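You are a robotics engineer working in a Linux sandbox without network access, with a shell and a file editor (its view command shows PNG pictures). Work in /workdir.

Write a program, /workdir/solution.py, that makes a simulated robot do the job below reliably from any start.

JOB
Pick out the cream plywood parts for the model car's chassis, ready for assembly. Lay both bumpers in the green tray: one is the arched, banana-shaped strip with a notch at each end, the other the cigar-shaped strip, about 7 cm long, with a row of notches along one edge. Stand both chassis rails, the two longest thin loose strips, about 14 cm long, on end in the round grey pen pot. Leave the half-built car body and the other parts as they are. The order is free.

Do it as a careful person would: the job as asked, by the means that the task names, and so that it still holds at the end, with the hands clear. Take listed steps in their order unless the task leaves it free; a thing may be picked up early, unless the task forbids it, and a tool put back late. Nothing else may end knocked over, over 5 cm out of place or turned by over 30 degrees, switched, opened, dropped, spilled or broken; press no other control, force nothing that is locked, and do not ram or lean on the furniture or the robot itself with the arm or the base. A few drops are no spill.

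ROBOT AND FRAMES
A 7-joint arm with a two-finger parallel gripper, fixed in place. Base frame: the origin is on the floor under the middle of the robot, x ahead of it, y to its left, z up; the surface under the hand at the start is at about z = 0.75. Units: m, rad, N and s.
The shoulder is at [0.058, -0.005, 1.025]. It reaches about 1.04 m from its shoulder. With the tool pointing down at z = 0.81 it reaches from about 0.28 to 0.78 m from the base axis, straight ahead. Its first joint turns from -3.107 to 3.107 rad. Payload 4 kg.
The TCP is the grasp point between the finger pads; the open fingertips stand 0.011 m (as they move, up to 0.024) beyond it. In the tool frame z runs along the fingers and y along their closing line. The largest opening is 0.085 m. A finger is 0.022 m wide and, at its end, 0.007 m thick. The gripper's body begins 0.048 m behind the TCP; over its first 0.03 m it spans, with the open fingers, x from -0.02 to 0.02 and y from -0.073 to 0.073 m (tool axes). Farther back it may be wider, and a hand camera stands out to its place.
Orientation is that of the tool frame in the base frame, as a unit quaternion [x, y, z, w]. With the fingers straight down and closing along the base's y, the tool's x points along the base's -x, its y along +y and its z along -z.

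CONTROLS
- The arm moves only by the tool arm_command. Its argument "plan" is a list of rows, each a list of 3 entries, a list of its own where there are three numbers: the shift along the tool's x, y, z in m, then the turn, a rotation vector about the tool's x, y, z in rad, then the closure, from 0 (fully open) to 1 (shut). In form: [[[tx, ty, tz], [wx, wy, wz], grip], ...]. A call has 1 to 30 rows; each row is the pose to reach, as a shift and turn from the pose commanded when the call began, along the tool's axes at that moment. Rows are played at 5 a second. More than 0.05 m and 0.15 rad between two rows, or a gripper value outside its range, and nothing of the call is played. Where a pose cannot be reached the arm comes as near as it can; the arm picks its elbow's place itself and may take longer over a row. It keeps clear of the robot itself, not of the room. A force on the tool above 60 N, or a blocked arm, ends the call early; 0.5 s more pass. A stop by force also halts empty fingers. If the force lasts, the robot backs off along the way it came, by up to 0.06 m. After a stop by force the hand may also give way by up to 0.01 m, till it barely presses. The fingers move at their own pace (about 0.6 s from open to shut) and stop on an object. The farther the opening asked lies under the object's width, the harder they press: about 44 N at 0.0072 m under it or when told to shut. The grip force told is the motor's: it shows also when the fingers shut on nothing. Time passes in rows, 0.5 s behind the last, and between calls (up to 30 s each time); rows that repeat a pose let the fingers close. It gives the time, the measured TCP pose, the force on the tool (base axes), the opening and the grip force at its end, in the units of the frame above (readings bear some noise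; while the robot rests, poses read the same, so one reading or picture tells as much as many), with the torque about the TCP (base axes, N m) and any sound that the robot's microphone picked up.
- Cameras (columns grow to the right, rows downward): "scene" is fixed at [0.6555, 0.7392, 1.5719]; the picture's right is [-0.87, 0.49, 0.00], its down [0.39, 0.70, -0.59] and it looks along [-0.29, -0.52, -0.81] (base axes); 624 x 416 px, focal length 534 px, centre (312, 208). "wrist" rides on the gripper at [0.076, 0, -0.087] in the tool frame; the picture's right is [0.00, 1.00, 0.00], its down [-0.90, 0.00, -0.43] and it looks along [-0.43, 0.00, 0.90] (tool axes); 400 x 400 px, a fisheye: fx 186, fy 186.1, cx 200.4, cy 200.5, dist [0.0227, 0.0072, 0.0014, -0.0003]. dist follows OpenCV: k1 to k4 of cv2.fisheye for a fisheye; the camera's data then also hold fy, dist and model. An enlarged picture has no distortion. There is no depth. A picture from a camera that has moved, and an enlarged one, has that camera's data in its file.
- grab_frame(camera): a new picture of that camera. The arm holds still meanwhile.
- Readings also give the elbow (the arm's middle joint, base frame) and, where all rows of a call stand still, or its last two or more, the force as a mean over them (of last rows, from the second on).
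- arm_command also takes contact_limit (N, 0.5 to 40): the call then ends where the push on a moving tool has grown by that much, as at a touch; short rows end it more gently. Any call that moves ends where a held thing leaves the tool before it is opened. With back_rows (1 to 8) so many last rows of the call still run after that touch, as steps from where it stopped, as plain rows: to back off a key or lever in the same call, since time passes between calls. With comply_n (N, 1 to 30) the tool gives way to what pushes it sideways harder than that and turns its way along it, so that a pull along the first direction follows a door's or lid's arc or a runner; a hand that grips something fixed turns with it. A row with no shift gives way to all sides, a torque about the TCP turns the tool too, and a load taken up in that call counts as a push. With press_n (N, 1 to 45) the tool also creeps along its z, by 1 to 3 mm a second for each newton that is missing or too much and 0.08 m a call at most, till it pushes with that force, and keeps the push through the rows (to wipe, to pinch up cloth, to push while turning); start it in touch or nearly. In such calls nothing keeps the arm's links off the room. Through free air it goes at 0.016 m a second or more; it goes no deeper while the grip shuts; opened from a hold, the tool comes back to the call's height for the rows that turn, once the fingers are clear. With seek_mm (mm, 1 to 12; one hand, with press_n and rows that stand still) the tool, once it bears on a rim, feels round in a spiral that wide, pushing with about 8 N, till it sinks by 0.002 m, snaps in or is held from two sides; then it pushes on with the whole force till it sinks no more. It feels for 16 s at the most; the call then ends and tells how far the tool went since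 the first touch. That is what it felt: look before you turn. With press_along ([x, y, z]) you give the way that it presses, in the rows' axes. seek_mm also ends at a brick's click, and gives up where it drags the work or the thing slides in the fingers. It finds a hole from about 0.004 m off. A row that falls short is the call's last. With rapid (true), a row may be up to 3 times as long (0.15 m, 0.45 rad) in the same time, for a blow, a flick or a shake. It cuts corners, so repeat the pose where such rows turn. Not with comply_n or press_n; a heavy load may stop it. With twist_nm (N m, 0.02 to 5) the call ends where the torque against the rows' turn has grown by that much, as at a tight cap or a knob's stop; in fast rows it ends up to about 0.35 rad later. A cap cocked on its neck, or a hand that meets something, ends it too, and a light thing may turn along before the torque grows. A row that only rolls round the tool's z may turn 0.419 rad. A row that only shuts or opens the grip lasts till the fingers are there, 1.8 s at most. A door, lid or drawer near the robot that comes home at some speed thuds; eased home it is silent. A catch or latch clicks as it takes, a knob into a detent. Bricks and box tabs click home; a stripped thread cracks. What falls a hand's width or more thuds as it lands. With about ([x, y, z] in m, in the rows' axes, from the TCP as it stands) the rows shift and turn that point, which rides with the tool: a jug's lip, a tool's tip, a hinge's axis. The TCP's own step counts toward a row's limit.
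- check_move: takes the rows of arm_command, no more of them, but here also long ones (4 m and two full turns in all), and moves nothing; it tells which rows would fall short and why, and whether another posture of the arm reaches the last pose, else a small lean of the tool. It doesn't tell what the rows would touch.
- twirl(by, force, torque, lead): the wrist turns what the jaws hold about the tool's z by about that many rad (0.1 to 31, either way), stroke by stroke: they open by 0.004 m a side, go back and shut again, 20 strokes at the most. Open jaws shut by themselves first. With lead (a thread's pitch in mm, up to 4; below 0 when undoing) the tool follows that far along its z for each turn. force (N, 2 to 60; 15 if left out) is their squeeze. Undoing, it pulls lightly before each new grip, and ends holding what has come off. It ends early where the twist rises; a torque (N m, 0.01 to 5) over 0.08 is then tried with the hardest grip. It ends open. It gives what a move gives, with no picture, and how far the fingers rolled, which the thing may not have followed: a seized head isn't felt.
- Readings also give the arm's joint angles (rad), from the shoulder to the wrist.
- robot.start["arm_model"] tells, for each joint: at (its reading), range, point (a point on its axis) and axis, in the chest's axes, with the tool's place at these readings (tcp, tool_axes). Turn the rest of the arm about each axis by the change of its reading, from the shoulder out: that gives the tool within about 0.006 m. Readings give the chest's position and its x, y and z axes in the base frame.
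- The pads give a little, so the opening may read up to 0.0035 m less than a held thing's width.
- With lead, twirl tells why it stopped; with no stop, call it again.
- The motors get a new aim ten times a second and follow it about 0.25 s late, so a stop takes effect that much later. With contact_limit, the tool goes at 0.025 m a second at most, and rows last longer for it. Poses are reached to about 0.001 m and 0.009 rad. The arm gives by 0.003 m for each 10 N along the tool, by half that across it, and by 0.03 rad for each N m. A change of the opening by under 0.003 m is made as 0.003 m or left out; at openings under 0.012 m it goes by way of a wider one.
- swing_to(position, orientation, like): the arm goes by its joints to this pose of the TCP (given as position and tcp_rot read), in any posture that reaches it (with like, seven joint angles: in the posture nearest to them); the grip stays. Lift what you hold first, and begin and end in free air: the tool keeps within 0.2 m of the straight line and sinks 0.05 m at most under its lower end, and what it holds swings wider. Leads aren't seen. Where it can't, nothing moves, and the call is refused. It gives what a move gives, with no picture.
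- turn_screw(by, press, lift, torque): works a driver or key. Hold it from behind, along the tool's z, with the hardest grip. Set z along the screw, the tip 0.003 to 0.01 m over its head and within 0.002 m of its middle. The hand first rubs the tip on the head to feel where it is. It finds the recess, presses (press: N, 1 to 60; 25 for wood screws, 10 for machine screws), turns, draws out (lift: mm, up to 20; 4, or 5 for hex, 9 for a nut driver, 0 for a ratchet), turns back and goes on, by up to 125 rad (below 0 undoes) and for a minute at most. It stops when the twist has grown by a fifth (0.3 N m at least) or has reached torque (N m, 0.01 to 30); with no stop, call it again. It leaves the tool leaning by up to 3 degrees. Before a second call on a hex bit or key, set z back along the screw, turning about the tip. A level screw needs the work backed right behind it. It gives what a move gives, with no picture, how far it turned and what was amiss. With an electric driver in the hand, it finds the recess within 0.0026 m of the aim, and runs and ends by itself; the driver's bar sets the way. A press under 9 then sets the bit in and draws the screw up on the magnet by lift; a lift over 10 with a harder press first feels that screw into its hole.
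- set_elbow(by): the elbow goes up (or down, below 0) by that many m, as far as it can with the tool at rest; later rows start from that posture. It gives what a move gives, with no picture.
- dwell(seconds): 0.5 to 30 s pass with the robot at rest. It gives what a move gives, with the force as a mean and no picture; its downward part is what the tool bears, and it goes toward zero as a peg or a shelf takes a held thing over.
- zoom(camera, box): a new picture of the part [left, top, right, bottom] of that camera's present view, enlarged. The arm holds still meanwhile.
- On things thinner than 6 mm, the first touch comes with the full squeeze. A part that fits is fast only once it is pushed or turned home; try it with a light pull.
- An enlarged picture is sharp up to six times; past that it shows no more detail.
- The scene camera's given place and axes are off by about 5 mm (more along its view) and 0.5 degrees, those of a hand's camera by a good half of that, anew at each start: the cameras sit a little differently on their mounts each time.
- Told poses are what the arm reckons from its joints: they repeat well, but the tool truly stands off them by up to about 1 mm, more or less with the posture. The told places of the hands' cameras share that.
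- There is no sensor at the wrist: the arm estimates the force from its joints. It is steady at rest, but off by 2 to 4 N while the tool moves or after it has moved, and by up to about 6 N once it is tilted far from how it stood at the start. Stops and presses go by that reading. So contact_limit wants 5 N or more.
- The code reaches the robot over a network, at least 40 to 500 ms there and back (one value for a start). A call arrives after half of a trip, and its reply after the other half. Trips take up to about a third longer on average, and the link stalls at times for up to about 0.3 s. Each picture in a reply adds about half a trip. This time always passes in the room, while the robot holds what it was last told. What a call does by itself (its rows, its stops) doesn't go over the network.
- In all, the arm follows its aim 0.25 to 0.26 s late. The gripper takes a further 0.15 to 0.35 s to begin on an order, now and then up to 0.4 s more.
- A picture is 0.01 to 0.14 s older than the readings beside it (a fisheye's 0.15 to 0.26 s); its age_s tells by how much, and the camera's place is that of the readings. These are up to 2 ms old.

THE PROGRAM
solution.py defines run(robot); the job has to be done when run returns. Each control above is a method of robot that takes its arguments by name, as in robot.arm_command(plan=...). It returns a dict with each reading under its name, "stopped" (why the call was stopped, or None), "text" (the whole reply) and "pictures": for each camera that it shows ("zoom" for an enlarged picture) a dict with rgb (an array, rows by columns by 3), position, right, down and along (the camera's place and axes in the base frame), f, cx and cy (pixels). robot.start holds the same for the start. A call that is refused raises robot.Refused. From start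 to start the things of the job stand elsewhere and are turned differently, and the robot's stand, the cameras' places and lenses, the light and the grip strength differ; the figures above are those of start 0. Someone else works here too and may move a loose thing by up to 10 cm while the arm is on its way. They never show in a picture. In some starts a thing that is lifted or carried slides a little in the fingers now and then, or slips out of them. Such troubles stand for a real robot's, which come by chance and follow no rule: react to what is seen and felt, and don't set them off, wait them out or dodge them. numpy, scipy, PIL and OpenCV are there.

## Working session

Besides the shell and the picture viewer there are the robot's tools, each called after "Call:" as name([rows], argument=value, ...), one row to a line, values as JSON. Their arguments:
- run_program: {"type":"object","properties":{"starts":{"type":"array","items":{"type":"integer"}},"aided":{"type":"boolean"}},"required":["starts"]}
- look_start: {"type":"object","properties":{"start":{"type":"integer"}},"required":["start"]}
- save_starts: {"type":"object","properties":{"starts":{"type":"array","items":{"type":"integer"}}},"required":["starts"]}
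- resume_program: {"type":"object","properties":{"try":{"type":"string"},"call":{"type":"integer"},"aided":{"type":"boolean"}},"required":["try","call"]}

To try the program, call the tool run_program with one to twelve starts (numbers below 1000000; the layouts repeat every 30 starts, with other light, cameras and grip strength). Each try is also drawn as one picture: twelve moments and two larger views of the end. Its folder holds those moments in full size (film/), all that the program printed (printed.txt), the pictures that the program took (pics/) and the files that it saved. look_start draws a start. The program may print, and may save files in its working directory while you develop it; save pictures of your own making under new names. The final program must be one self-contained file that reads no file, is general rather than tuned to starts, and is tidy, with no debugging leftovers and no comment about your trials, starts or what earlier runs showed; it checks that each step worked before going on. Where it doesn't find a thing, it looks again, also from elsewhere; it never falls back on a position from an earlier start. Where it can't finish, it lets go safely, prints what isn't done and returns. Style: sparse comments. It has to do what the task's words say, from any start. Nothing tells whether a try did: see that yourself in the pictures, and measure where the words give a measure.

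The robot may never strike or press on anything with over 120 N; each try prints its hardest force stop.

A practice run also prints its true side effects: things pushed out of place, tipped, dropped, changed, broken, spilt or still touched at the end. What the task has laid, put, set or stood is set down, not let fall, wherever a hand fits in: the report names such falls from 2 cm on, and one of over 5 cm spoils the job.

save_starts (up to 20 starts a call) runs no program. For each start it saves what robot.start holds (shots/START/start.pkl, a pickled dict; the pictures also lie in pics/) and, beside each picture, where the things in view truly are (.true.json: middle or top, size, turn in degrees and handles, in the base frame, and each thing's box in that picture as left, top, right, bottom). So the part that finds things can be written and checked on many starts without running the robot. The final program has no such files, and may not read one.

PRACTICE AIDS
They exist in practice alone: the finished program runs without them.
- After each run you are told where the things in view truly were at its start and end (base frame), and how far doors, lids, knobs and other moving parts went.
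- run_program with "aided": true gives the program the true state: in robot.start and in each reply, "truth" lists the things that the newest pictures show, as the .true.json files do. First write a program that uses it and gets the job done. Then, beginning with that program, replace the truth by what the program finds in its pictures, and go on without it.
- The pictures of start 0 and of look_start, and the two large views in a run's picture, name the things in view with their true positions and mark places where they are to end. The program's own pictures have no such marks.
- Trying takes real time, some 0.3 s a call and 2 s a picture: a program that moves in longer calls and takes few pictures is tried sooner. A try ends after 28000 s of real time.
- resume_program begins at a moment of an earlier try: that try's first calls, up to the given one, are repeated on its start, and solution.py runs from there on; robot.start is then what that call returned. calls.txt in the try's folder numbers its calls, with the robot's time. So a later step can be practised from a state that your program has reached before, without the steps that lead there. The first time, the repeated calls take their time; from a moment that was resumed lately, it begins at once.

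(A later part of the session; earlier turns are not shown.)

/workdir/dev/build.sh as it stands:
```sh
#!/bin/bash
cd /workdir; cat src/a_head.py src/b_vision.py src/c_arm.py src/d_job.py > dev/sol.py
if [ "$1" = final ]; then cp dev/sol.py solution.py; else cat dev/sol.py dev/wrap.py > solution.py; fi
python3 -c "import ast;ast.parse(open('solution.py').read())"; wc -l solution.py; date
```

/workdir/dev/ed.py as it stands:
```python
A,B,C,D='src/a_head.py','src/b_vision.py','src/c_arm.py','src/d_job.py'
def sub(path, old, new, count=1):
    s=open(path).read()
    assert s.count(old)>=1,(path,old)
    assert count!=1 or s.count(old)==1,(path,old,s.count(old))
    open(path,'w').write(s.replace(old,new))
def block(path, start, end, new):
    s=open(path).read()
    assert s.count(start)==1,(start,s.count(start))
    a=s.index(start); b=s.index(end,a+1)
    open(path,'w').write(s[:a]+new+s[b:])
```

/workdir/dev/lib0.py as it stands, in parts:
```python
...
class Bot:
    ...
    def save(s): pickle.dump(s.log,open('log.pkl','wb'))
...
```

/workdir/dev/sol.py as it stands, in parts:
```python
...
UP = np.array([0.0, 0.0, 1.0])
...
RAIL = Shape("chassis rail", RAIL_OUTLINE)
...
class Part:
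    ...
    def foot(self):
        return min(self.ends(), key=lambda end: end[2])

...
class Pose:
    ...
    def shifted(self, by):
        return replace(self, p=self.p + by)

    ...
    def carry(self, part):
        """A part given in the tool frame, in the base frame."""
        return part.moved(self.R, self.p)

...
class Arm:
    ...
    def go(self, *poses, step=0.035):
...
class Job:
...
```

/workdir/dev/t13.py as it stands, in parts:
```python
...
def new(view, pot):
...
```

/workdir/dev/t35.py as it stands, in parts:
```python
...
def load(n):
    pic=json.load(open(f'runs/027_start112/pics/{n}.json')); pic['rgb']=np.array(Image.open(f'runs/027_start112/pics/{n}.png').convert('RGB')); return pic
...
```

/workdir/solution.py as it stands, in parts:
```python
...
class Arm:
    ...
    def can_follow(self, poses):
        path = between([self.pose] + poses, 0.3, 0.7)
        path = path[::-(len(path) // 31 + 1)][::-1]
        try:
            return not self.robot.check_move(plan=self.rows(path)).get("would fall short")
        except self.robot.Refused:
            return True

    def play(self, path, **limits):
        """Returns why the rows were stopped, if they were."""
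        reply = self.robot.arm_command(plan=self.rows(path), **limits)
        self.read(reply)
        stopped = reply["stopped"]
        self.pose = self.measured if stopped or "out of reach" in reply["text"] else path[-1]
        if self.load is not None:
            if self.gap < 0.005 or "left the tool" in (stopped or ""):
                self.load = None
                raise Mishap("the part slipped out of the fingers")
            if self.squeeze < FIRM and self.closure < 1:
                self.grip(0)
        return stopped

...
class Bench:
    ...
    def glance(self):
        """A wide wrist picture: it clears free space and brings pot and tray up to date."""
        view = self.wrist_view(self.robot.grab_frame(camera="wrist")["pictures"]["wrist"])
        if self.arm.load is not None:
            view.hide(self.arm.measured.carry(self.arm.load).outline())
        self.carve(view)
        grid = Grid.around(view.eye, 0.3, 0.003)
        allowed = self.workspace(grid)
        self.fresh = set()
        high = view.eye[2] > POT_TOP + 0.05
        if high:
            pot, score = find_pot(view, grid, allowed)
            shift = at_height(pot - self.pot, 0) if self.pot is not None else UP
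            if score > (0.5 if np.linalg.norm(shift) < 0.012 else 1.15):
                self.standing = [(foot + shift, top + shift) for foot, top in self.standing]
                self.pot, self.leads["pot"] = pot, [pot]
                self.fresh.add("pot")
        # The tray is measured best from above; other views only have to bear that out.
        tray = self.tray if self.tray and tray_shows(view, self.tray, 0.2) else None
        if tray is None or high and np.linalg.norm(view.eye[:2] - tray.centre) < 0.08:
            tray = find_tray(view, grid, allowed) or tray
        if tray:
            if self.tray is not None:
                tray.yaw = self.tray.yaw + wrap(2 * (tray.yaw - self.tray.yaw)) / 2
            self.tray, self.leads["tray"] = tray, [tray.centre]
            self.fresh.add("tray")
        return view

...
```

View /workdir/dev/o.png

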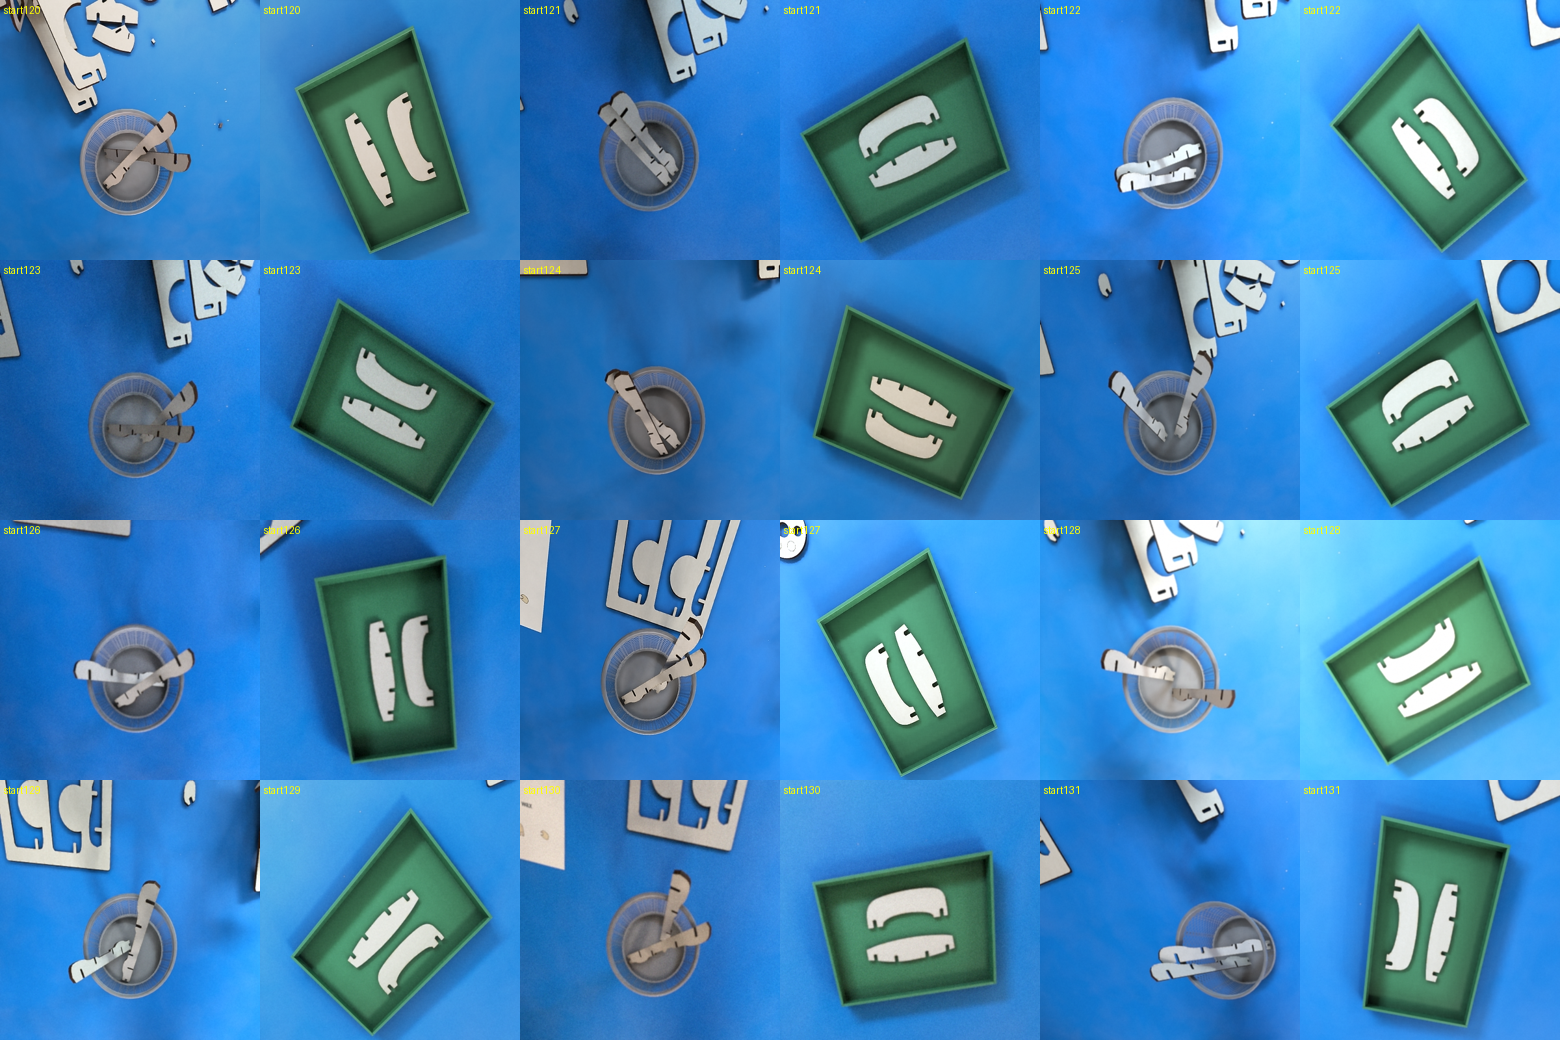

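Call:
run_program(starts=[132,133,134,135,136,137,138,139,140,141,142,143])

```text
start 132: the program ran to its end; ended at 392 s after 184 calls; force stops 0; side effects: none; picture: runs/039_start132/film.png
truly, at the start (base frame, m): front bumper middle [0.542, 0.439, 0.751], turned 33.0 degrees; parts tray top [0.547, 0.323, 0.751], turned -50.0 degrees; rear bumper middle [0.535, 0.479, 0.751], turned -4.0 degrees; chassis rail middle [0.59, 0.171, 0.751], turned -138.0 degrees; pen pot middle [0.341, 0.488, 0.799], turned -81.0 degrees; chassis rail middle [0.205, 0.369, 0.751], turned 74.0 degrees; parts tray middle [0.547, 0.323, 0.758], turned -50.0 degrees
truly, at the end (base frame, m): front bumper middle [0.539, 0.319, 0.753], turned 130.0 degrees; parts tray top [0.547, 0.323, 0.751], turned -50.0 degrees; rear bumper middle [0.564, 0.333, 0.753], turned 130.0 degrees; chassis rail middle [0.336, 0.511, 0.819], turned -54.0 degrees; pen pot middle [0.341, 0.488, 0.799], turned -81.0 degrees; chassis rail middle [0.356, 0.484, 0.815], turned 32.0 degrees; parts tray middle [0.547, 0.323, 0.758], turned -50.0 degrees; wood chip middle [0.568, 0.39, 0.751], turned -57.0 degrees; spoked wheel middle [0.662, 0.405, 0.751], turned 51.0 degrees; seat side middle [0.649, 0.471, 0.751], turned -23.0 degrees; floor plate middle [0.669, 0.458, 0.754], turned -78.0 degrees; dashboard middle [0.548, 0.536, 0.751], turned -64.0 degrees; spoked wheel middle [0.696, 0.44, 0.751], turned 55.0 degrees; side panel middle [0.527, 0.584, 0.807], turned 63.0 degrees; wing mirror middle [0.633, 0.506, 0.751], turned -71.0 degrees; hub disc middle [0.601, 0.533, 0.751], turned 15.0 degrees
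Both bumpers lie in the tray and both rails stand in the pot.

start 133: the program ran to its end; ended at 400 s after 173 calls; force stops 0; side effects: none; picture: runs/039_start133/film.png
truly, at the start (base frame, m): front bumper middle [0.542, 0.439, 0.751], turned 33.0 degrees; parts tray top [0.623, 0.241, 0.751], turned -78.0 degrees; rear bumper middle [0.535, 0.479, 0.751], turned -4.0 degrees; chassis rail middle [0.413, 0.324, 0.751], turned -4.0 degrees; pen pot middle [0.347, 0.46, 0.799], turned 69.0 degrees; chassis rail middle [0.172, 0.611, 0.751], turned 35.0 degrees; parts tray middle [0.623, 0.241, 0.758], turned -78.0 degrees; spoked wheel middle [0.662, 0.405, 0.751], turned 51.0 degrees; seat side middle [0.649, 0.471, 0.751], turned -23.0 degrees; floor plate middle [0.669, 0.458, 0.754], turned -78.0 degrees; side panel middle [0.527, 0.584, 0.807], turned 63.0 degrees; spoked wheel middle [0.696, 0.44, 0.751], turned 55.0 degrees; dashboard middle [0.548, 0.536, 0.751], turned -64.0 degrees; wing mirror middle [0.633, 0.506, 0.751], turned -71.0 degrees; hub disc middle [0.601, 0.533, 0.751], turned 15.0 degrees; console rib middle [0.566, 0.551, 0.751], turned -54.0 degrees
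truly, at the end (base frame, m): front bumper middle [0.63, 0.243, 0.753], turned 101.0 degrees; parts tray top [0.623, 0.241, 0.751], turned -78.0 degrees; rear bumper middle [0.603, 0.238, 0.753], turned -79.0 degrees; chassis rail middle [0.369, 0.459, 0.818], turned 27.0 degrees; pen pot middle [0.347, 0.46, 0.799], turned 69.0 degrees; chassis rail middle [0.351, 0.455, 0.811], turned 157.0 degrees; parts tray middle [0.623, 0.241, 0.758], turned -78.0 degrees; spoked wheel middle [0.662, 0.405, 0.751], turned 51.0 degrees; spoked wheel middle [0.696, 0.44, 0.751], turned 55.0 degrees; floor plate middle [0.669, 0.458, 0.754], turned -78.0 degrees; seat side middle [0.649, 0.471, 0.751], turned -23.0 degrees; spoked wheel middle [0.692, 0.481, 0.751], turned 39.0 degrees; wing mirror middle [0.633, 0.506, 0.751], turned -71.0 degrees; spoked wheel middle [0.72, 0.467, 0.751], turned 1.0 degrees; plywood sheet middle [0.856, 0.241, 0.751], turned 37.0 degrees; dashboard middle [0.548, 0.536, 0.751], turned -64.0 degrees
Both bumpers lie in the tray and both rails stand in the pot.

start 134: the program ran to its end; ended at 402 s after 176 calls; force stops 0; side effects: none; picture: runs/039_start134/film.png
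truly, at the start (base frame, m): front bumper middle [0.577, 0.403, 0.751], turned 33.0 degrees; parts tray top [0.533, 0.266, 0.751], turned -26.0 degrees; rear bumper middle [0.571, 0.444, 0.751], turned -4.0 degrees; chassis rail middle [0.783, 0.038, 0.751], turned 64.0 degrees; pen pot middle [0.377, 0.444, 0.799], turned -87.0 degrees; chassis rail middle [0.156, 0.386, 0.751], turned 155.0 degrees
truly, at the end (base frame, m): front bumper middle [0.537, 0.273, 0.753], turned -27.0 degrees; parts tray top [0.533, 0.266, 0.751], turned -26.0 degrees; rear bumper middle [0.524, 0.248, 0.753], turned -27.0 degrees; chassis rail middle [0.367, 0.445, 0.811], turned -51.0 degrees; pen pot middle [0.377, 0.444, 0.799], turned -87.0 degrees; chassis rail middle [0.382, 0.441, 0.81], turned 155.0 degrees; parts tray middle [0.533, 0.266, 0.758], turned -26.0 degrees; spoked wheel middle [0.697, 0.369, 0.751], turned 51.0 degrees; dashboard middle [0.583, 0.5, 0.751], turned -64.0 degrees; seat side middle [0.684, 0.435, 0.751], turned -23.0 degrees; side panel middle [0.562, 0.549, 0.807], turned 63.0 degrees; floor plate middle [0.704, 0.423, 0.754], turned -78.0 degrees; console rib middle [0.601, 0.516, 0.751], turned -54.0 degrees; wing mirror middle [0.668, 0.47, 0.751], turned -71.0 degrees; hub disc middle [0.636, 0.497, 0.751], turned 15.0 degrees; spoked wheel middle [0.731, 0.405, 0.751], turned 55.0 degrees
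Both bumpers lie in the tray and both rails stand in the pot.

start 135: the program ran to its end; ended at 390 s after 177 calls; force stops 0; side effects: none; picture: runs/039_start135/film.png
truly, at the start (base frame, m): front bumper middle [0.577, 0.403, 0.751], turned 33.0 degrees; parts tray top [0.612, 0.235, 0.751], turned 79.0 degrees; rear bumper middle [0.571, 0.443, 0.751], turned -4.0 degrees; chassis rail middle [0.373, 0.142, 0.751], turned 107.0 degrees; pen pot middle [0.24, 0.648, 0.799], turned 129.0 degrees; chassis rail middle [0.478, 0.449, 0.751], turned 154.0 degrees; side panel middle [0.562, 0.548, 0.807], turned 63.0 degrees
truly, at the end (base frame, m): front bumper middle [0.619, 0.234, 0.753], turned 78.0 degrees; parts tray top [0.612, 0.236, 0.751], turned 79.0 degrees; rear bumper middle [0.595, 0.238, 0.753], turned 77.0 degrees; chassis rail middle [0.245, 0.649, 0.811], turned -175.0 degrees; pen pot middle [0.24, 0.648, 0.799], turned 129.0 degrees; chassis rail middle [0.247, 0.641, 0.812], turned 175.0 degrees; parts tray middle [0.612, 0.236, 0.758], turned 79.0 degrees; spoked wheel middle [0.697, 0.369, 0.751], turned 51.0 degrees; floor plate middle [0.704, 0.423, 0.754], turned -78.0 degrees; seat side middle [0.684, 0.435, 0.751], turned -23.0 degrees; spoked wheel middle [0.732, 0.404, 0.751], turned 55.0 degrees; wing mirror middle [0.668, 0.47, 0.751], turned -71.0 degrees; dashboard middle [0.583, 0.5, 0.751], turned -64.0 degrees; spoked wheel middle [0.727, 0.445, 0.751], turned 39.0 degrees; hub disc middle [0.636, 0.497, 0.751], turned 15.0 degrees; spoked wheel middle [0.756, 0.431, 0.751], turned 1.0 degrees
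Both bumpers lie in the tray and both rails stand in the pot.

start 136: the program ran to its end; ended at 371 s after 177 calls; force stops 0; side effects: none; picture: runs/039_start136/film.png
truly, at the start (base frame, m): front bumper middle [0.542, 0.439, 0.751], turned 33.0 degrees; parts tray top [0.497, 0.315, 0.751], turned -150.0 degrees; rear bumper middle [0.535, 0.479, 0.751], turned -4.0 degrees; chassis rail middle [0.592, 0.218, 0.751], turned 5.0 degrees; pen pot middle [0.22, 0.62, 0.799], turned -36.0 degrees; chassis rail middle [0.235, 0.367, 0.751], turned 167.0 degrees
truly, at the end (base frame, m): front bumper middle [0.5, 0.308, 0.753], turned 29.0 degrees; parts tray top [0.497, 0.315, 0.751], turned -150.0 degrees; rear bumper middle [0.486, 0.333, 0.753], turned 31.0 degrees; chassis rail middle [0.2, 0.636, 0.82], turned -14.0 degrees; pen pot middle [0.22, 0.619, 0.799], turned -36.0 degrees; chassis rail middle [0.226, 0.622, 0.81], turned -133.0 degrees; parts tray middle [0.497, 0.315, 0.758], turned -150.0 degrees; spoked wheel middle [0.662, 0.405, 0.751], turned 51.0 degrees; dashboard middle [0.548, 0.536, 0.751], turned -64.0 degrees; side panel middle [0.527, 0.584, 0.807], turned 63.0 degrees; seat side middle [0.649, 0.471, 0.751], turned -23.0 degrees; floor plate middle [0.669, 0.458, 0.754], turned -78.0 degrees; console rib middle [0.566, 0.551, 0.751], turned -54.0 degrees; wing mirror middle [0.633, 0.506, 0.751], turned -71.0 degrees; hub disc middle [0.601, 0.533, 0.751], turned 15.0 degrees; spoked wheel middle [0.696, 0.44, 0.751], turned 55.0 degrees
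Both bumpers lie in the tray and both rails stand in the pot.

start 137: the program ran to its end; ended at 395 s after 180 calls; force stops 0; side effects: none; picture: runs/039_start137/film.png
truly, at the start (base frame, m): front bumper middle [0.542, 0.439, 0.751], turned 33.0 degrees; parts tray top [0.624, 0.306, 0.751], turned -109.0 degrees; rear bumper middle [0.535, 0.479, 0.751], turned -4.0 degrees; chassis rail middle [0.519, 0.195, 0.751], turned 91.0 degrees; pen pot middle [0.281, 0.557, 0.799], turned -103.0 degrees; chassis rail middle [0.13, 0.603, 0.751], turned -91.0 degrees
truly, at the end (base frame, m): front bumper middle [0.631, 0.303, 0.753], turned 70.0 degrees; parts tray top [0.624, 0.306, 0.751], turned -109.0 degrees; rear bumper middle [0.605, 0.313, 0.753], turned 71.0 degrees; chassis rail middle [0.285, 0.553, 0.81], turned 156.0 degrees; pen pot middle [0.281, 0.559, 0.799], turned -102.0 degrees; chassis rail middle [0.294, 0.581, 0.82], turned 37.0 degrees; parts tray middle [0.624, 0.306, 0.758], turned -109.0 degrees; wood chip middle [0.568, 0.39, 0.751], turned -57.0 degrees; knock-out middle [0.656, 0.397, 0.751], turned 51.0 degrees; knock-out middle [0.652, 0.406, 0.751], turned 51.0 degrees; spoked wheel middle [0.662, 0.405, 0.751], turned 51.0 degrees; floor plate middle [0.669, 0.458, 0.754], turned -78.0 degrees; spoked wheel middle [0.696, 0.44, 0.751], turned 55.0 degrees; seat side middle [0.649, 0.471, 0.751], turned -23.0 degrees; wing mirror middle [0.633, 0.506, 0.751], turned -71.0 degrees; spoked wheel middle [0.692, 0.481, 0.751], turned 39.0 degrees
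Both bumpers lie in the tray and both rails stand in the pot.

start 138: the program ran to its end; ended at 432 s after 175 calls; force stops 0; side effects: none; picture: runs/039_start138/film.png
truly, at the start (base frame, m): front bumper middle [0.643, -0.123, 0.751], turned -12.0 degrees; parts tray top [0.557, -0.362, 0.751], turned -167.0 degrees; rear bumper middle [0.667, -0.09, 0.751], turned -49.0 degrees; chassis rail middle [0.356, -0.359, 0.751], turned -152.0 degrees; pen pot middle [0.565, 0.049, 0.799], turned 30.0 degrees; chassis rail middle [0.495, 0.228, 0.751], turned 67.0 degrees; side panel middle [0.735, -0.01, 0.807], turned 18.0 degrees; windscreen frame middle [0.735, 0.018, 0.789], turned 108.0 degrees; dashboard middle [0.716, -0.059, 0.751], turned -109.0 degrees; side panel middle [0.73, 0.006, 0.757], turned 18.0 degrees; console rib middle [0.74, -0.06, 0.751], turned -99.0 degrees
truly, at the end (base frame, m): front bumper middle [0.557, -0.356, 0.753], turned 12.0 degrees; parts tray top [0.557, -0.363, 0.751], turned -167.0 degrees; rear bumper middle [0.562, -0.384, 0.753], turned -166.0 degrees; chassis rail middle [0.577, 0.07, 0.819], turned -145.0 degrees; pen pot middle [0.565, 0.049, 0.799], turned 30.0 degrees; chassis rail middle [0.576, 0.025, 0.82], turned 141.0 degrees; parts tray middle [0.557, -0.363, 0.758], turned -167.0 degrees; spoked wheel middle [0.704, -0.232, 0.751], turned 6.0 degrees; spoked wheel middle [0.753, -0.232, 0.751], turned 10.0 degrees; floor plate middle [0.747, -0.199, 0.754], turned -123.0 degrees; seat side middle [0.742, -0.176, 0.751], turned -68.0 degrees; plywood sheet middle [0.725, -0.485, 0.751], turned -8.0 degrees; hub disc middle [0.766, -0.455, 0.751], turned -8.0 degrees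; spoked wheel middle [0.789, -0.23, 0.751], turned -44.0 degrees; spoked wheel middle [0.779, -0.2, 0.751], turned -6.0 degrees; wing mirror middle [0.755, -0.14, 0.751], turned -116.0 degrees
Both bumpers lie in the tray and both rails stand in the pot.

start 139: the program ran to its end; ended at 495 s after 199 calls; force stops 0; side effects: none; picture: runs/039_start139/film.png
truly, at the start (base frame, m): front bumper middle [0.577, 0.403, 0.751], turned 33.0 degrees; parts tray top [0.686, 0.235, 0.751], turned 138.0 degrees; rear bumper middle [0.571, 0.444, 0.751], turned -4.0 degrees; chassis rail middle [0.42, 0.169, 0.751], turned 118.0 degrees; pen pot middle [0.461, 0.392, 0.799], turned 155.0 degrees; chassis rail middle [0.123, 0.579, 0.751], turned -24.0 degrees
truly, at the end (base frame, m): front bumper middle [0.681, 0.228, 0.753], turned -43.0 degrees; parts tray top [0.686, 0.235, 0.751], turned 138.0 degrees; rear bumper middle [0.7, 0.251, 0.753], turned -42.0 degrees; chassis rail middle [0.461, 0.386, 0.81], turned 108.0 degrees; pen pot middle [0.461, 0.392, 0.799], turned 155.0 degrees; chassis rail middle [0.482, 0.406, 0.82], turned -118.0 degrees; parts tray middle [0.686, 0.235, 0.758], turned 138.0 degrees; spoked wheel middle [0.697, 0.369, 0.751], turned 51.0 degrees; spoked wheel middle [0.731, 0.405, 0.751], turned 55.0 degrees; floor plate middle [0.704, 0.423, 0.754], turned -78.0 degrees; seat side middle [0.684, 0.435, 0.751], turned -23.0 degrees; spoked wheel middle [0.727, 0.445, 0.751], turned 39.0 degrees; spoked wheel middle [0.756, 0.432, 0.751], turned 1.0 degrees; wing mirror middle [0.668, 0.47, 0.751], turned -71.0 degrees; plywood sheet middle [0.891, 0.205, 0.751], turned 37.0 degrees; hub disc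 middle [0.898, 0.256, 0.751], turned 37.0 degrees
solution.py:55: RuntimeWarning: invalid value encountered in divide
  return v / np.linalg.norm(v, axis=-1, keepdims=True)
Both bumpers lie in the tray and both rails stand in the pot.

start 140: the program ran to its end; ended at 395 s after 178 calls; force stops 0; side effects: none; picture: runs/039_start140/film.png
truly, at the start (base frame, m): front bumper middle [0.643, -0.123, 0.751], turned -12.0 degrees; parts tray top [0.577, -0.324, 0.751], turned 140.0 degrees; rear bumper middle [0.667, -0.09, 0.751], turned -49.0 degrees; chassis rail middle [0.394, -0.143, 0.751], turned 30.0 degrees; pen pot middle [0.549, 0.05, 0.799], turned -94.0 degrees; chassis rail middle [0.482, 0.283, 0.751], turned 86.0 degrees; side panel middle [0.735, -0.01, 0.807], turned 18.0 degrees; windscreen frame middle [0.735, 0.018, 0.789], turned 108.0 degrees; side panel middle [0.73, 0.006, 0.757], turned 18.0 degrees; dashboard middle [0.716, -0.059, 0.751], turned -109.0 degrees
truly, at the end (base frame, m): front bumper middle [0.572, -0.33, 0.753], turned -40.0 degrees; parts tray top [0.577, -0.324, 0.751], turned 140.0 degrees; rear bumper middle [0.591, -0.309, 0.753], turned -41.0 degrees; chassis rail middle [0.555, 0.056, 0.81], turned 88.0 degrees; pen pot middle [0.549, 0.05, 0.799], turned -94.0 degrees; chassis rail middle [0.545, 0.045, 0.81], turned 79.0 degrees; parts tray middle [0.577, -0.324, 0.758], turned 140.0 degrees; spoked wheel middle [0.704, -0.232, 0.751], turned 6.0 degrees; spoked wheel middle [0.753, -0.232, 0.751], turned 10.0 degrees; floor plate middle [0.747, -0.199, 0.754], turned -123.0 degrees; seat side middle [0.742, -0.176, 0.751], turned -68.0 degrees; spoked wheel middle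 [0.779, -0.2, 0.751], turned -6.0 degrees; spoked wheel middle [0.789, -0.23, 0.751], turned -44.0 degrees; wing mirror middle [0.755, -0.14, 0.751], turned -116.0 degrees; plywood sheet middle [0.725, -0.485, 0.751], turned -8.0 degrees; hub disc middle [0.766, -0.455, 0.751], turned -8.0 degrees
Both bumpers lie in the tray and both rails stand in the pot.

start 141: the program ran to its end; ended at 442 s after 172 calls; force stops 0; side effects: none; picture: runs/039_start141/film.png
truly, at the start (base frame, m): front bumper middle [0.542, 0.439, 0.751], turned 33.0 degrees; parts tray top [0.58, 0.26, 0.751], turned -88.0 degrees; rear bumper middle [0.535, 0.479, 0.751], turned -4.0 degrees; chassis rail middle [0.715, 0.031, 0.751], turned 137.0 degrees; pen pot middle [0.343, 0.514, 0.799], turned -118.0 degrees; chassis rail middle [0.131, 0.41, 0.751], turned -81.0 degrees
truly, at the end (base frame, m): front bumper middle [0.588, 0.26, 0.753], turned 91.0 degrees; parts tray top [0.58, 0.26, 0.751], turned -88.0 degrees; rear bumper middle [0.561, 0.259, 0.753], turned 91.0 degrees; chassis rail middle [0.334, 0.511, 0.811], turned 150.0 degrees; pen pot middle [0.343, 0.514, 0.799], turned -118.0 degrees; chassis rail middle [0.344, 0.538, 0.819], turned -74.0 degrees; parts tray middle [0.58, 0.26, 0.758], turned -88.0 degrees; spoked wheel middle [0.662, 0.405, 0.751], turned 51.0 degrees; floor plate middle [0.669, 0.458, 0.754], turned -78.0 degrees; seat side middle [0.649, 0.471, 0.751], turned -23.0 degrees; spoked wheel middle [0.696, 0.44, 0.751], turned 55.0 degrees; wing mirror middle [0.633, 0.506, 0.751], turned -71.0 degrees; dashboard middle [0.548, 0.536, 0.751], turned -64.0 degrees; spoked wheel middle [0.692, 0.481,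 0.751], turned 39.0 degrees; hub disc middle [0.601, 0.533, 0.751], turned 15.0 degrees; spoked wheel middle [0.72, 0.467, 0.751], turned 1.0 degrees
Both bumpers lie in the tray and both rails stand in the pot.

start 142: the program ran to its end; ended at 458 s after 221 calls; force stops 0; side effects: none; picture: runs/039_start142/film.png
truly, at the start (base frame, m): front bumper middle [0.577, 0.403, 0.751], turned 33.0 degrees; parts tray top [0.636, 0.273, 0.751], turned -139.0 degrees; rear bumper middle [0.571, 0.444, 0.751], turned -4.0 degrees; chassis rail middle [0.589, -0.083, 0.751], turned -2.0 degrees; pen pot middle [0.425, 0.422, 0.799], turned 146.0 degrees; chassis rail middle [0.368, 0.201, 0.751], turned -77.0 degrees
truly, at the end (base frame, m): front bumper middle [0.631, 0.279, 0.753], turned 42.0 degrees; parts tray top [0.636, 0.273, 0.751], turned -139.0 degrees; rear bumper middle [0.649, 0.256, 0.753], turned 40.0 degrees; chassis rail middle [0.435, 0.433, 0.813], turned -63.0 degrees; pen pot middle [0.425, 0.422, 0.799], turned 146.0 degrees; chassis rail middle [0.423, 0.428, 0.81], turned -77.0 degrees; parts tray middle [0.636, 0.273, 0.758], turned -139.0 degrees; wood chip middle [0.604, 0.355, 0.751], turned -57.0 degrees; knock-out middle [0.691, 0.362, 0.751], turned 51.0 degrees; knock-out middle [0.688, 0.371, 0.751], turned 51.0 degrees; spoked wheel middle [0.697, 0.369, 0.751], turned 51.0 degrees; floor plate middle [0.704, 0.423, 0.754], turned -78.0 degrees; seat side middle [0.684, 0.435, 0.751], turned -23.0 degrees; spoked wheel middle [0.731, 0.405, 0.751], turned 55.0 degrees; wing mirror middle [0.668, 0.47, 0.751], turned -71.0 degrees; dashboard middle [0.583, 0.5, 0.751], turned -64.0 degrees
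chassis rail: the part slipped out of the fingers
Both bumpers lie in the tray and both rails stand in the pot.

start 143: the program ran to its end; ended at 396 s after 177 calls; force stops 0; side effects: none; picture: runs/039_start143/film.png
truly, at the start (base frame, m): front bumper middle [0.643, -0.173, 0.751], turned -12.0 degrees; parts tray top [0.514, -0.444, 0.751], turned 2.0 degrees; rear bumper middle [0.667, -0.14, 0.751], turned -49.0 degrees; chassis rail middle [0.359, -0.315, 0.751], turned 171.0 degrees; pen pot middle [0.563, 0.01, 0.799], turned -116.0 degrees; chassis rail middle [0.364, -0.143, 0.751], turned -101.0 degrees; parts tray middle [0.514, -0.444, 0.758], turned 2.0 degrees
truly, at the end (base frame, m): front bumper middle [0.514, -0.45, 0.753], turned 1.0 degrees; parts tray top [0.514, -0.444, 0.751], turned 2.0 degrees; rear bumper middle [0.511, -0.423, 0.753], turned 1.0 degrees; chassis rail middle [0.588, 0.01, 0.819], turned -146.0 degrees; pen pot middle [0.562, 0.01, 0.799], turned -116.0 degrees; chassis rail middle [0.558, 0.003, 0.811], turned -75.0 degrees; parts tray middle [0.514, -0.444, 0.758], turned 2.0 degrees; spoked wheel middle [0.704, -0.282, 0.751], turned 6.0 degrees; plywood sheet middle [0.725, -0.535, 0.751], turned -8.0 degrees; spoked wheel middle [0.753, -0.282, 0.751], turned 10.0 degrees; floor plate middle [0.747, -0.249, 0.754], turned -123.0 degrees; hub disc middle [0.766, -0.505, 0.751], turned -8.0 degrees; seat side middle [0.742, -0.226, 0.751], turned -68.0 degrees; spoked wheel middle [0.789, -0.28, 0.751], turned -44.0 degrees; spoked wheel middle [0.779, -0.25, 0.751], turned -6.0 degrees; wing mirror middle [0.755, -0.19, 0.751], turned -116.0 degrees
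Both bumpers lie in the tray and both rails stand in the pot.
```

```bash
cd /workdir && grep -n "unit(" solution.py | cut -c1-160; awk '$1>=140' runs/039_start139/calls.txt | awk '{printf "%s:%s:%s  ", $1,$2,$4}' | sed 's/arm_command/A/g;s/grab_frame/G/g;s/check_move/C/g;s/dwell/D/g;s/zoom/Z/g'; echo; ls runs/039_start139/pics | grep png | tail -22 | tr '\n' ' '
python3 - <<'E'
from PIL import Image, ImageDraw
import glob
names=sorted(glob.glob('/workdir/runs/039_start139/pics/*.png'))[-15:-3]
W=390
im=Image.new('RGB',(4*W,3*W))
for i,n in enumerate(names):
    p=Image.open(n).convert('RGB').resize((W,W)); ImageDraw.Draw(p).text((4,4),n.split('/')[-1],fill='yellow'); im.paste(p,(i%4*W,i//4*W))
im.save('/workdir/dev/o.png')
E
```

```text
54:def unit(v):
119:        outward = np.sign(cv2.contourArea(corners, oriented=True)) * unit(sides)[:, ::-1] * [1, -1]
493:    pivot, axis, normal = pads.mean(0), unit(pads[1] - pads[0]), part.axes[:, 2]
594:        normal = unit(np.cross(np.cross(UP, ring), points - view.eye))
640:    ways = unit(rests - feet)
642:    side = 0.011 * unit(np.cross(ways, rests - view.eye))[:, None]
765:        self.axes = unit(np.array(model["axis"]) @ chest.T)
804:        poses = (pose.shifted(-by * unit(at_height(pose.p, 0))) for by in np.arange(0, 0.3, 0.01))
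853:                spin -= 2 * np.pi * unit(spin)
1071:        cost += sum(ramp(unit(at_height(a - b, 0)) @ ahead, 0.6, 0.9) for a, b in standing)
1250:        return self.look_at(at_height(spot, 0) + aside * np.cross(UP, unit(at_height(spot, 0))))
140:369.3:Z  141:372.9:A  142:373.1:G  143:381.0:D  144:381.2:Z  145:385.3:A  146:385.5:G  147:388.4:A  148:388.6:G  149:390.9:A  150:394.4:C  151:395.3:A  152:400.9:A  153:401.1:G  154:403.4:A  155:405.0:D  156:405.2:Z  157:406.5:A  158:408.4:A  159:411.4:A  160:412.8:A  161:413.7:A  162:415.3:A  163:416.8:D  164:417.0:Z  165:419.4:C  166:424.4:A  167:425.9:D  168:426.1:Z  169:427.7:G  170:430.0:A  171:436.2:A  172:436.4:G  173:440.4:A  174:443.6:C  175:447.1:A  176:448.6:D  177:448.8:Z  178:450.3:G  179:454.3:C  180:455.8:A  181:457.3:D  182:457.5:Z  183:459.0:G  184:461.6:A  185:468.3:A  186:471.2:A  187:471.4:G  188:474.0:A  189:475.7:A  190:477.1:A  191:483.9:A  192:485.0:A  193:485.2:G  194:488.0:D  195:488.2:Z  196:491.4:A  197:491.6:G  198:494.6:D  199:494.8:Z  
159_wrist.png 165_wrist.png 167_zoom.png 169_wrist.png 172_zoom.png 174_wrist.png 176_wrist.png 181_wrist.png 185_zoom.png 193_zoom.png 198_zoom.png 199_wrist.png 202_wrist.png 208_zoom.png 209_wrist.png 213_zoom.png 214_wrist.png 219_wrist.png 225_wrist.png 227_zoom.png 229_wrist.png 231_zoom.png 
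```

View /workdir/dev/o.png

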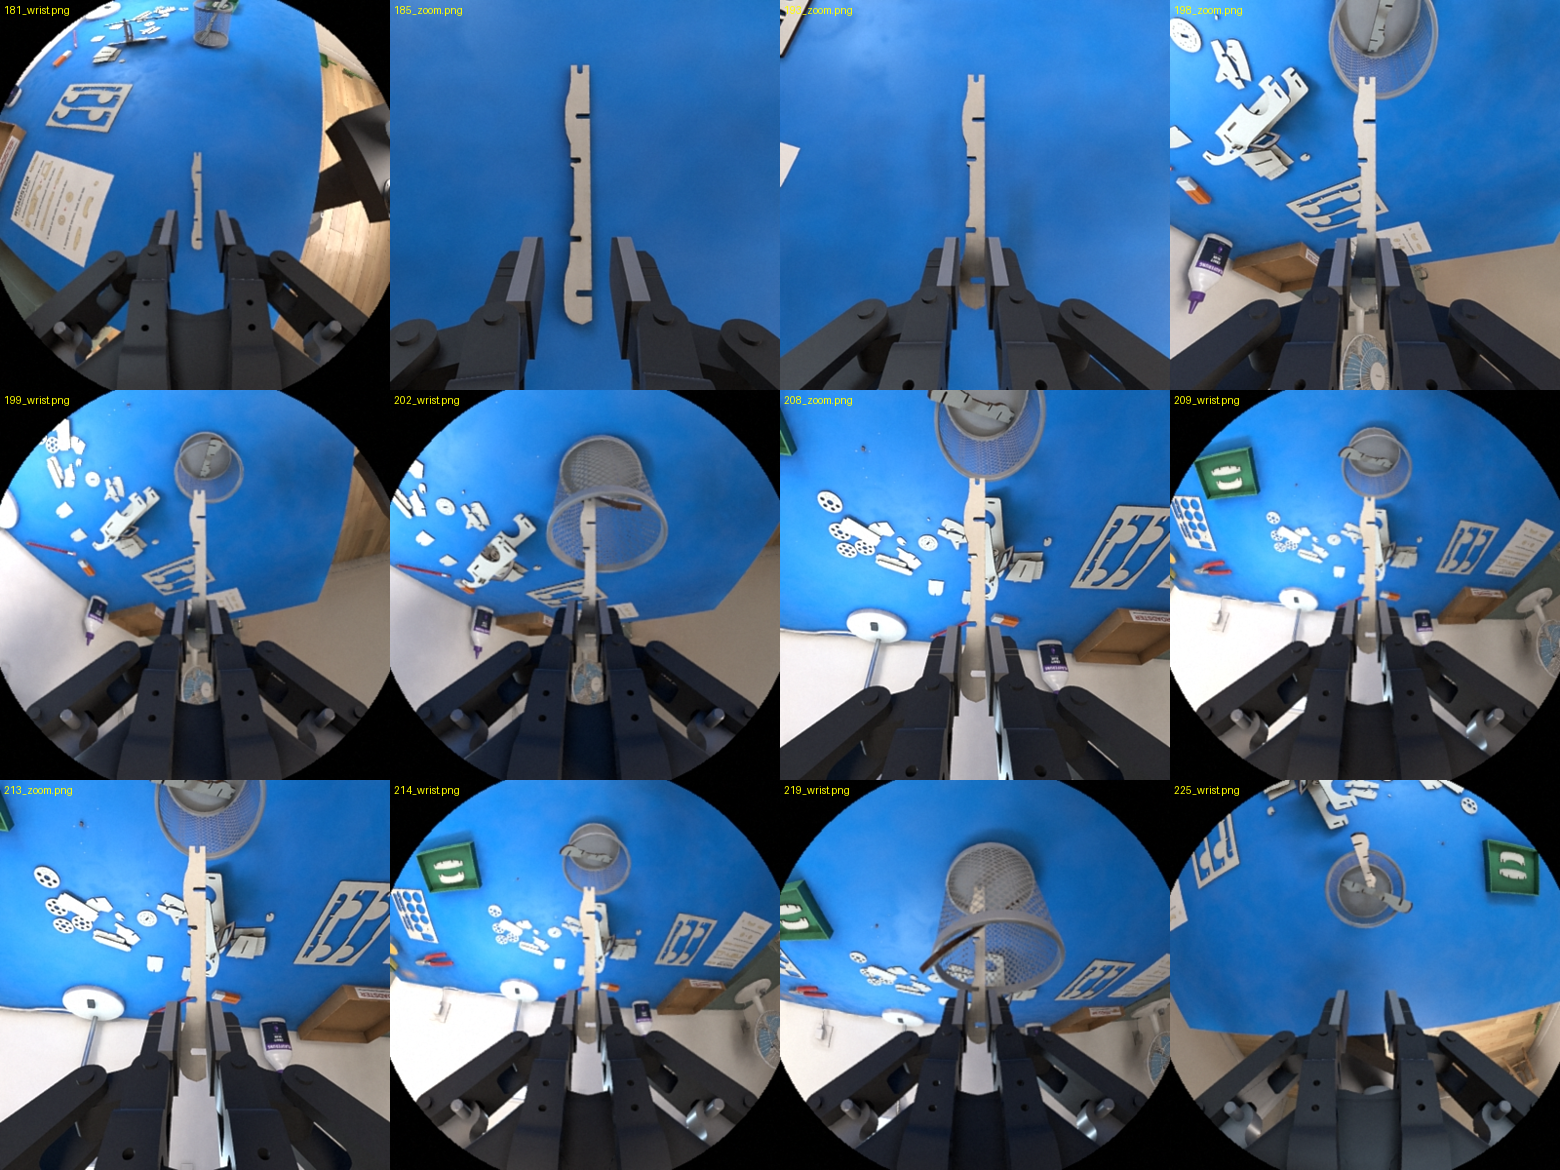

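```bash
cd /workdir && python3 - <<'E'
import sys; sys.path.insert(0,'dev')
from ed import *
sub(A,"    return v / np.linalg.norm(v, axis=-1, keepdims=True)\n","    return v / np.maximum(np.linalg.norm(v, axis=-1, keepdims=True), 1e-12)\n")
E
cat > dev/snag_pot.py <<'E'

np.seterr(invalid='warn', divide='warn')
Job.undone = lambda self: [RAIL] * (2 - self.stood)
_real_touch, _snagged = Arm.touch, [0]
def _early_touch(self, goal, early, late):
    if self.load is not None and self.load.shape is RAIL and late == 0.012:
        _snagged[0] += 1
        print('STAND', np.round(goal.carry(self.load).foot(), 3).tolist(), round(np.degrees(goal.yaw)))
        if _snagged[0] in (1, 3, 4):
            self.go(goal.shifted(0.05 * UP), step=0.008)
            return 0.05
    return _real_touch(self, goal, early, late)
Arm.touch = _early_touch
E
dev/build.sh && cat dev/sol.py dev/wrap.py dev/snag_pot.py > solution.py
```

```text
1785 solution.py
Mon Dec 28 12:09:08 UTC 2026
```

Call:
run_program(starts=[19,25,27], aided=true)

```text
start 19: the program ran to its end; ended at 377 s after 132 calls; force stops 0; side effects: none; picture: runs/040_start19/film.png
truly, at the start (base frame, m): front bumper middle [0.577, 0.403, 0.751], turned 33.0 degrees; parts tray top [0.686, 0.235, 0.751], turned 138.0 degrees; rear bumper middle [0.571, 0.444, 0.751], turned -4.0 degrees; chassis rail middle [0.42, 0.169, 0.751], turned 118.0 degrees; pen pot middle [0.461, 0.392, 0.799], turned 155.0 degrees; chassis rail middle [0.123, 0.579, 0.751], turned -24.0 degrees
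truly, at the end (base frame, m): front bumper middle [0.577, 0.403, 0.751], turned 33.0 degrees; parts tray top [0.686, 0.235, 0.751], turned 138.0 degrees; rear bumper middle [0.571, 0.444, 0.751], turned -4.0 degrees; chassis rail middle [0.462, 0.378, 0.812], turned 159.0 degrees; pen pot middle [0.461, 0.392, 0.799], turned 155.0 degrees; chassis rail middle [0.457, 0.397, 0.81], turned -44.0 degrees; parts tray middle [0.686, 0.235, 0.758], turned 138.0 degrees; spoked wheel middle [0.697, 0.369, 0.751], turned 51.0 degrees; spoked wheel middle [0.731, 0.405, 0.751], turned 55.0 degrees; floor plate middle [0.704, 0.423, 0.754], turned -78.0 degrees; seat side middle [0.684, 0.435, 0.751], turned -23.0 degrees; spoked wheel middle [0.727, 0.445, 0.751], turned 39.0 degrees; spoked wheel middle [0.756, 0.432, 0.751], turned 1.0 degrees; wing mirror middle [0.668, 0.47, 0.751], turned -71.0 degrees; plywood sheet middle [0.891, 0.205, 0.751], turned 37.0 degrees; hub disc middle [0.898, 0.256, 0.751], turned 37.0 degrees
#56 STAND [0.457, 0.382, 0.753] -35
#65 STAND [0.471, 0.398, 0.753] -50
#100 STAND [0.462, 0.401, 0.753] 176
#109 STAND [0.469, 0.397, 0.753] 130
#118 STAND [0.443, 0.386, 0.753] 145
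#132 Both bumpers lie in the tray and both rails stand in the pot.
#132 cpu 180

start 25: the program ran to its end; ended at 341 s after 135 calls; force stops 0; side effects: none; picture: runs/040_start25/film.png
truly, at the start (base frame, m): front bumper middle [0.577, 0.403, 0.751], turned 33.0 degrees; parts tray top [0.725, 0.125, 0.751], turned 46.0 degrees; rear bumper middle [0.571, 0.444, 0.751], turned -4.0 degrees; chassis rail middle [0.808, 0.024, 0.751], turned -28.0 degrees; pen pot middle [0.28, 0.567, 0.799], turned 107.0 degrees; chassis rail middle [0.073, 0.445, 0.751], turned -170.0 degrees
truly, at the end (base frame, m): front bumper middle [0.577, 0.403, 0.751], turned 33.0 degrees; parts tray top [0.725, 0.125, 0.751], turned 46.0 degrees; rear bumper middle [0.571, 0.444, 0.751], turned -4.0 degrees; chassis rail middle [0.301, 0.554, 0.819], turned 178.0 degrees; pen pot middle [0.28, 0.567, 0.799], turned 107.0 degrees; chassis rail middle [0.269, 0.585, 0.817], turned 93.0 degrees; parts tray middle [0.725, 0.125, 0.758], turned 46.0 degrees; spoked wheel middle [0.697, 0.369, 0.751], turned 51.0 degrees; plywood sheet middle [0.891, 0.205, 0.751], turned 37.0 degrees; hub disc middle [0.898, 0.256, 0.751], turned 37.0 degrees; spoked wheel middle [0.731, 0.405, 0.751], turned 55.0 degrees; floor plate middle [0.704, 0.423, 0.754], turned -78.0 degrees; seat side middle [0.684, 0.435, 0.751], turned -23.0 degrees; spoked wheel middle [0.756, 0.432, 0.751], turned 1.0 degrees; spoked wheel middle [0.727, 0.445, 0.751], turned 39.0 degrees; wing mirror middle [0.668, 0.47, 0.751], turned -71.0 degrees
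#51 STAND [0.287, 0.574, 0.753] -26
#66 STAND [0.276, 0.556, 0.753] 154
#101 STAND [0.284, 0.575, 0.753] -11
#110 STAND [0.274, 0.556, 0.753] -41
#119 STAND [0.269, 0.563, 0.753] -86
#135 Both bumpers lie in the tray and both rails stand in the pot.
#135 cpu 168

start 27: the program ran to its end; ended at 281 s after 120 calls; force stops 0; side effects: none; picture: runs/040_start27/film.png
truly, at the start (base frame, m): front bumper middle [0.577, 0.403, 0.751], turned 33.0 degrees; parts tray top [0.541, 0.257, 0.751], turned 6.0 degrees; rear bumper middle [0.571, 0.444, 0.751], turned -4.0 degrees; chassis rail middle [0.661, -0.002, 0.751], turned 58.0 degrees; pen pot middle [0.317, 0.495, 0.799], turned -137.0 degrees; chassis rail middle [0.174, 0.358, 0.751], turned 175.0 degrees
truly, at the end (base frame, m): front bumper middle [0.577, 0.403, 0.751], turned 33.0 degrees; parts tray top [0.541, 0.257, 0.751], turned 6.0 degrees; rear bumper middle [0.571, 0.444, 0.751], turned -4.0 degrees; chassis rail middle [0.33, 0.473, 0.82], turned 149.0 degrees; pen pot middle [0.317, 0.495, 0.799], turned -137.0 degrees; chassis rail middle [0.338, 0.503, 0.819], turned -136.0 degrees; parts tray middle [0.541, 0.257, 0.758], turned 6.0 degrees; spoked wheel middle [0.697, 0.369, 0.751], turned 51.0 degrees; dashboard middle [0.583, 0.5, 0.751], turned -64.0 degrees; seat side middle [0.684, 0.435, 0.751], turned -23.0 degrees; side panel middle [0.562, 0.549, 0.807], turned 63.0 degrees; floor plate middle [0.704, 0.423, 0.754], turned -78.0 degrees; wing mirror middle [0.668, 0.47, 0.751], turned -71.0 degrees; console rib middle [0.601, 0.516, 0.751], turned -54.0 degrees; spoked wheel middle [0.731, 0.405, 0.751], turned 55.0 degrees; hub disc middle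 [0.636, 0.497, 0.751], turned 15.0 degrees
#42 STAND [0.322, 0.503, 0.753] 147
#51 STAND [0.31, 0.485, 0.753] 147
#86 STAND [0.314, 0.504, 0.753] 192
#95 STAND [0.322, 0.503, 0.753] 147
#104 STAND [0.324, 0.485, 0.753] 222
#120 Both bumpers lie in the tray and both rails stand in the pot.
#120 cpu 126
```

```bash
cd /workdir && dev/build.sh final && cp solution.py dev/final_v3.py && diff dev/final_v2.py solution.py; tail -4 solution.py
```

```text
1729 solution.py
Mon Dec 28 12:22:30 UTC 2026
55c55
<     return v / np.linalg.norm(v, axis=-1, keepdims=True)
---
>     return v / np.maximum(np.linalg.norm(v, axis=-1, keepdims=True), 1e-12)


def run(robot):
    Job(robot).run()
```

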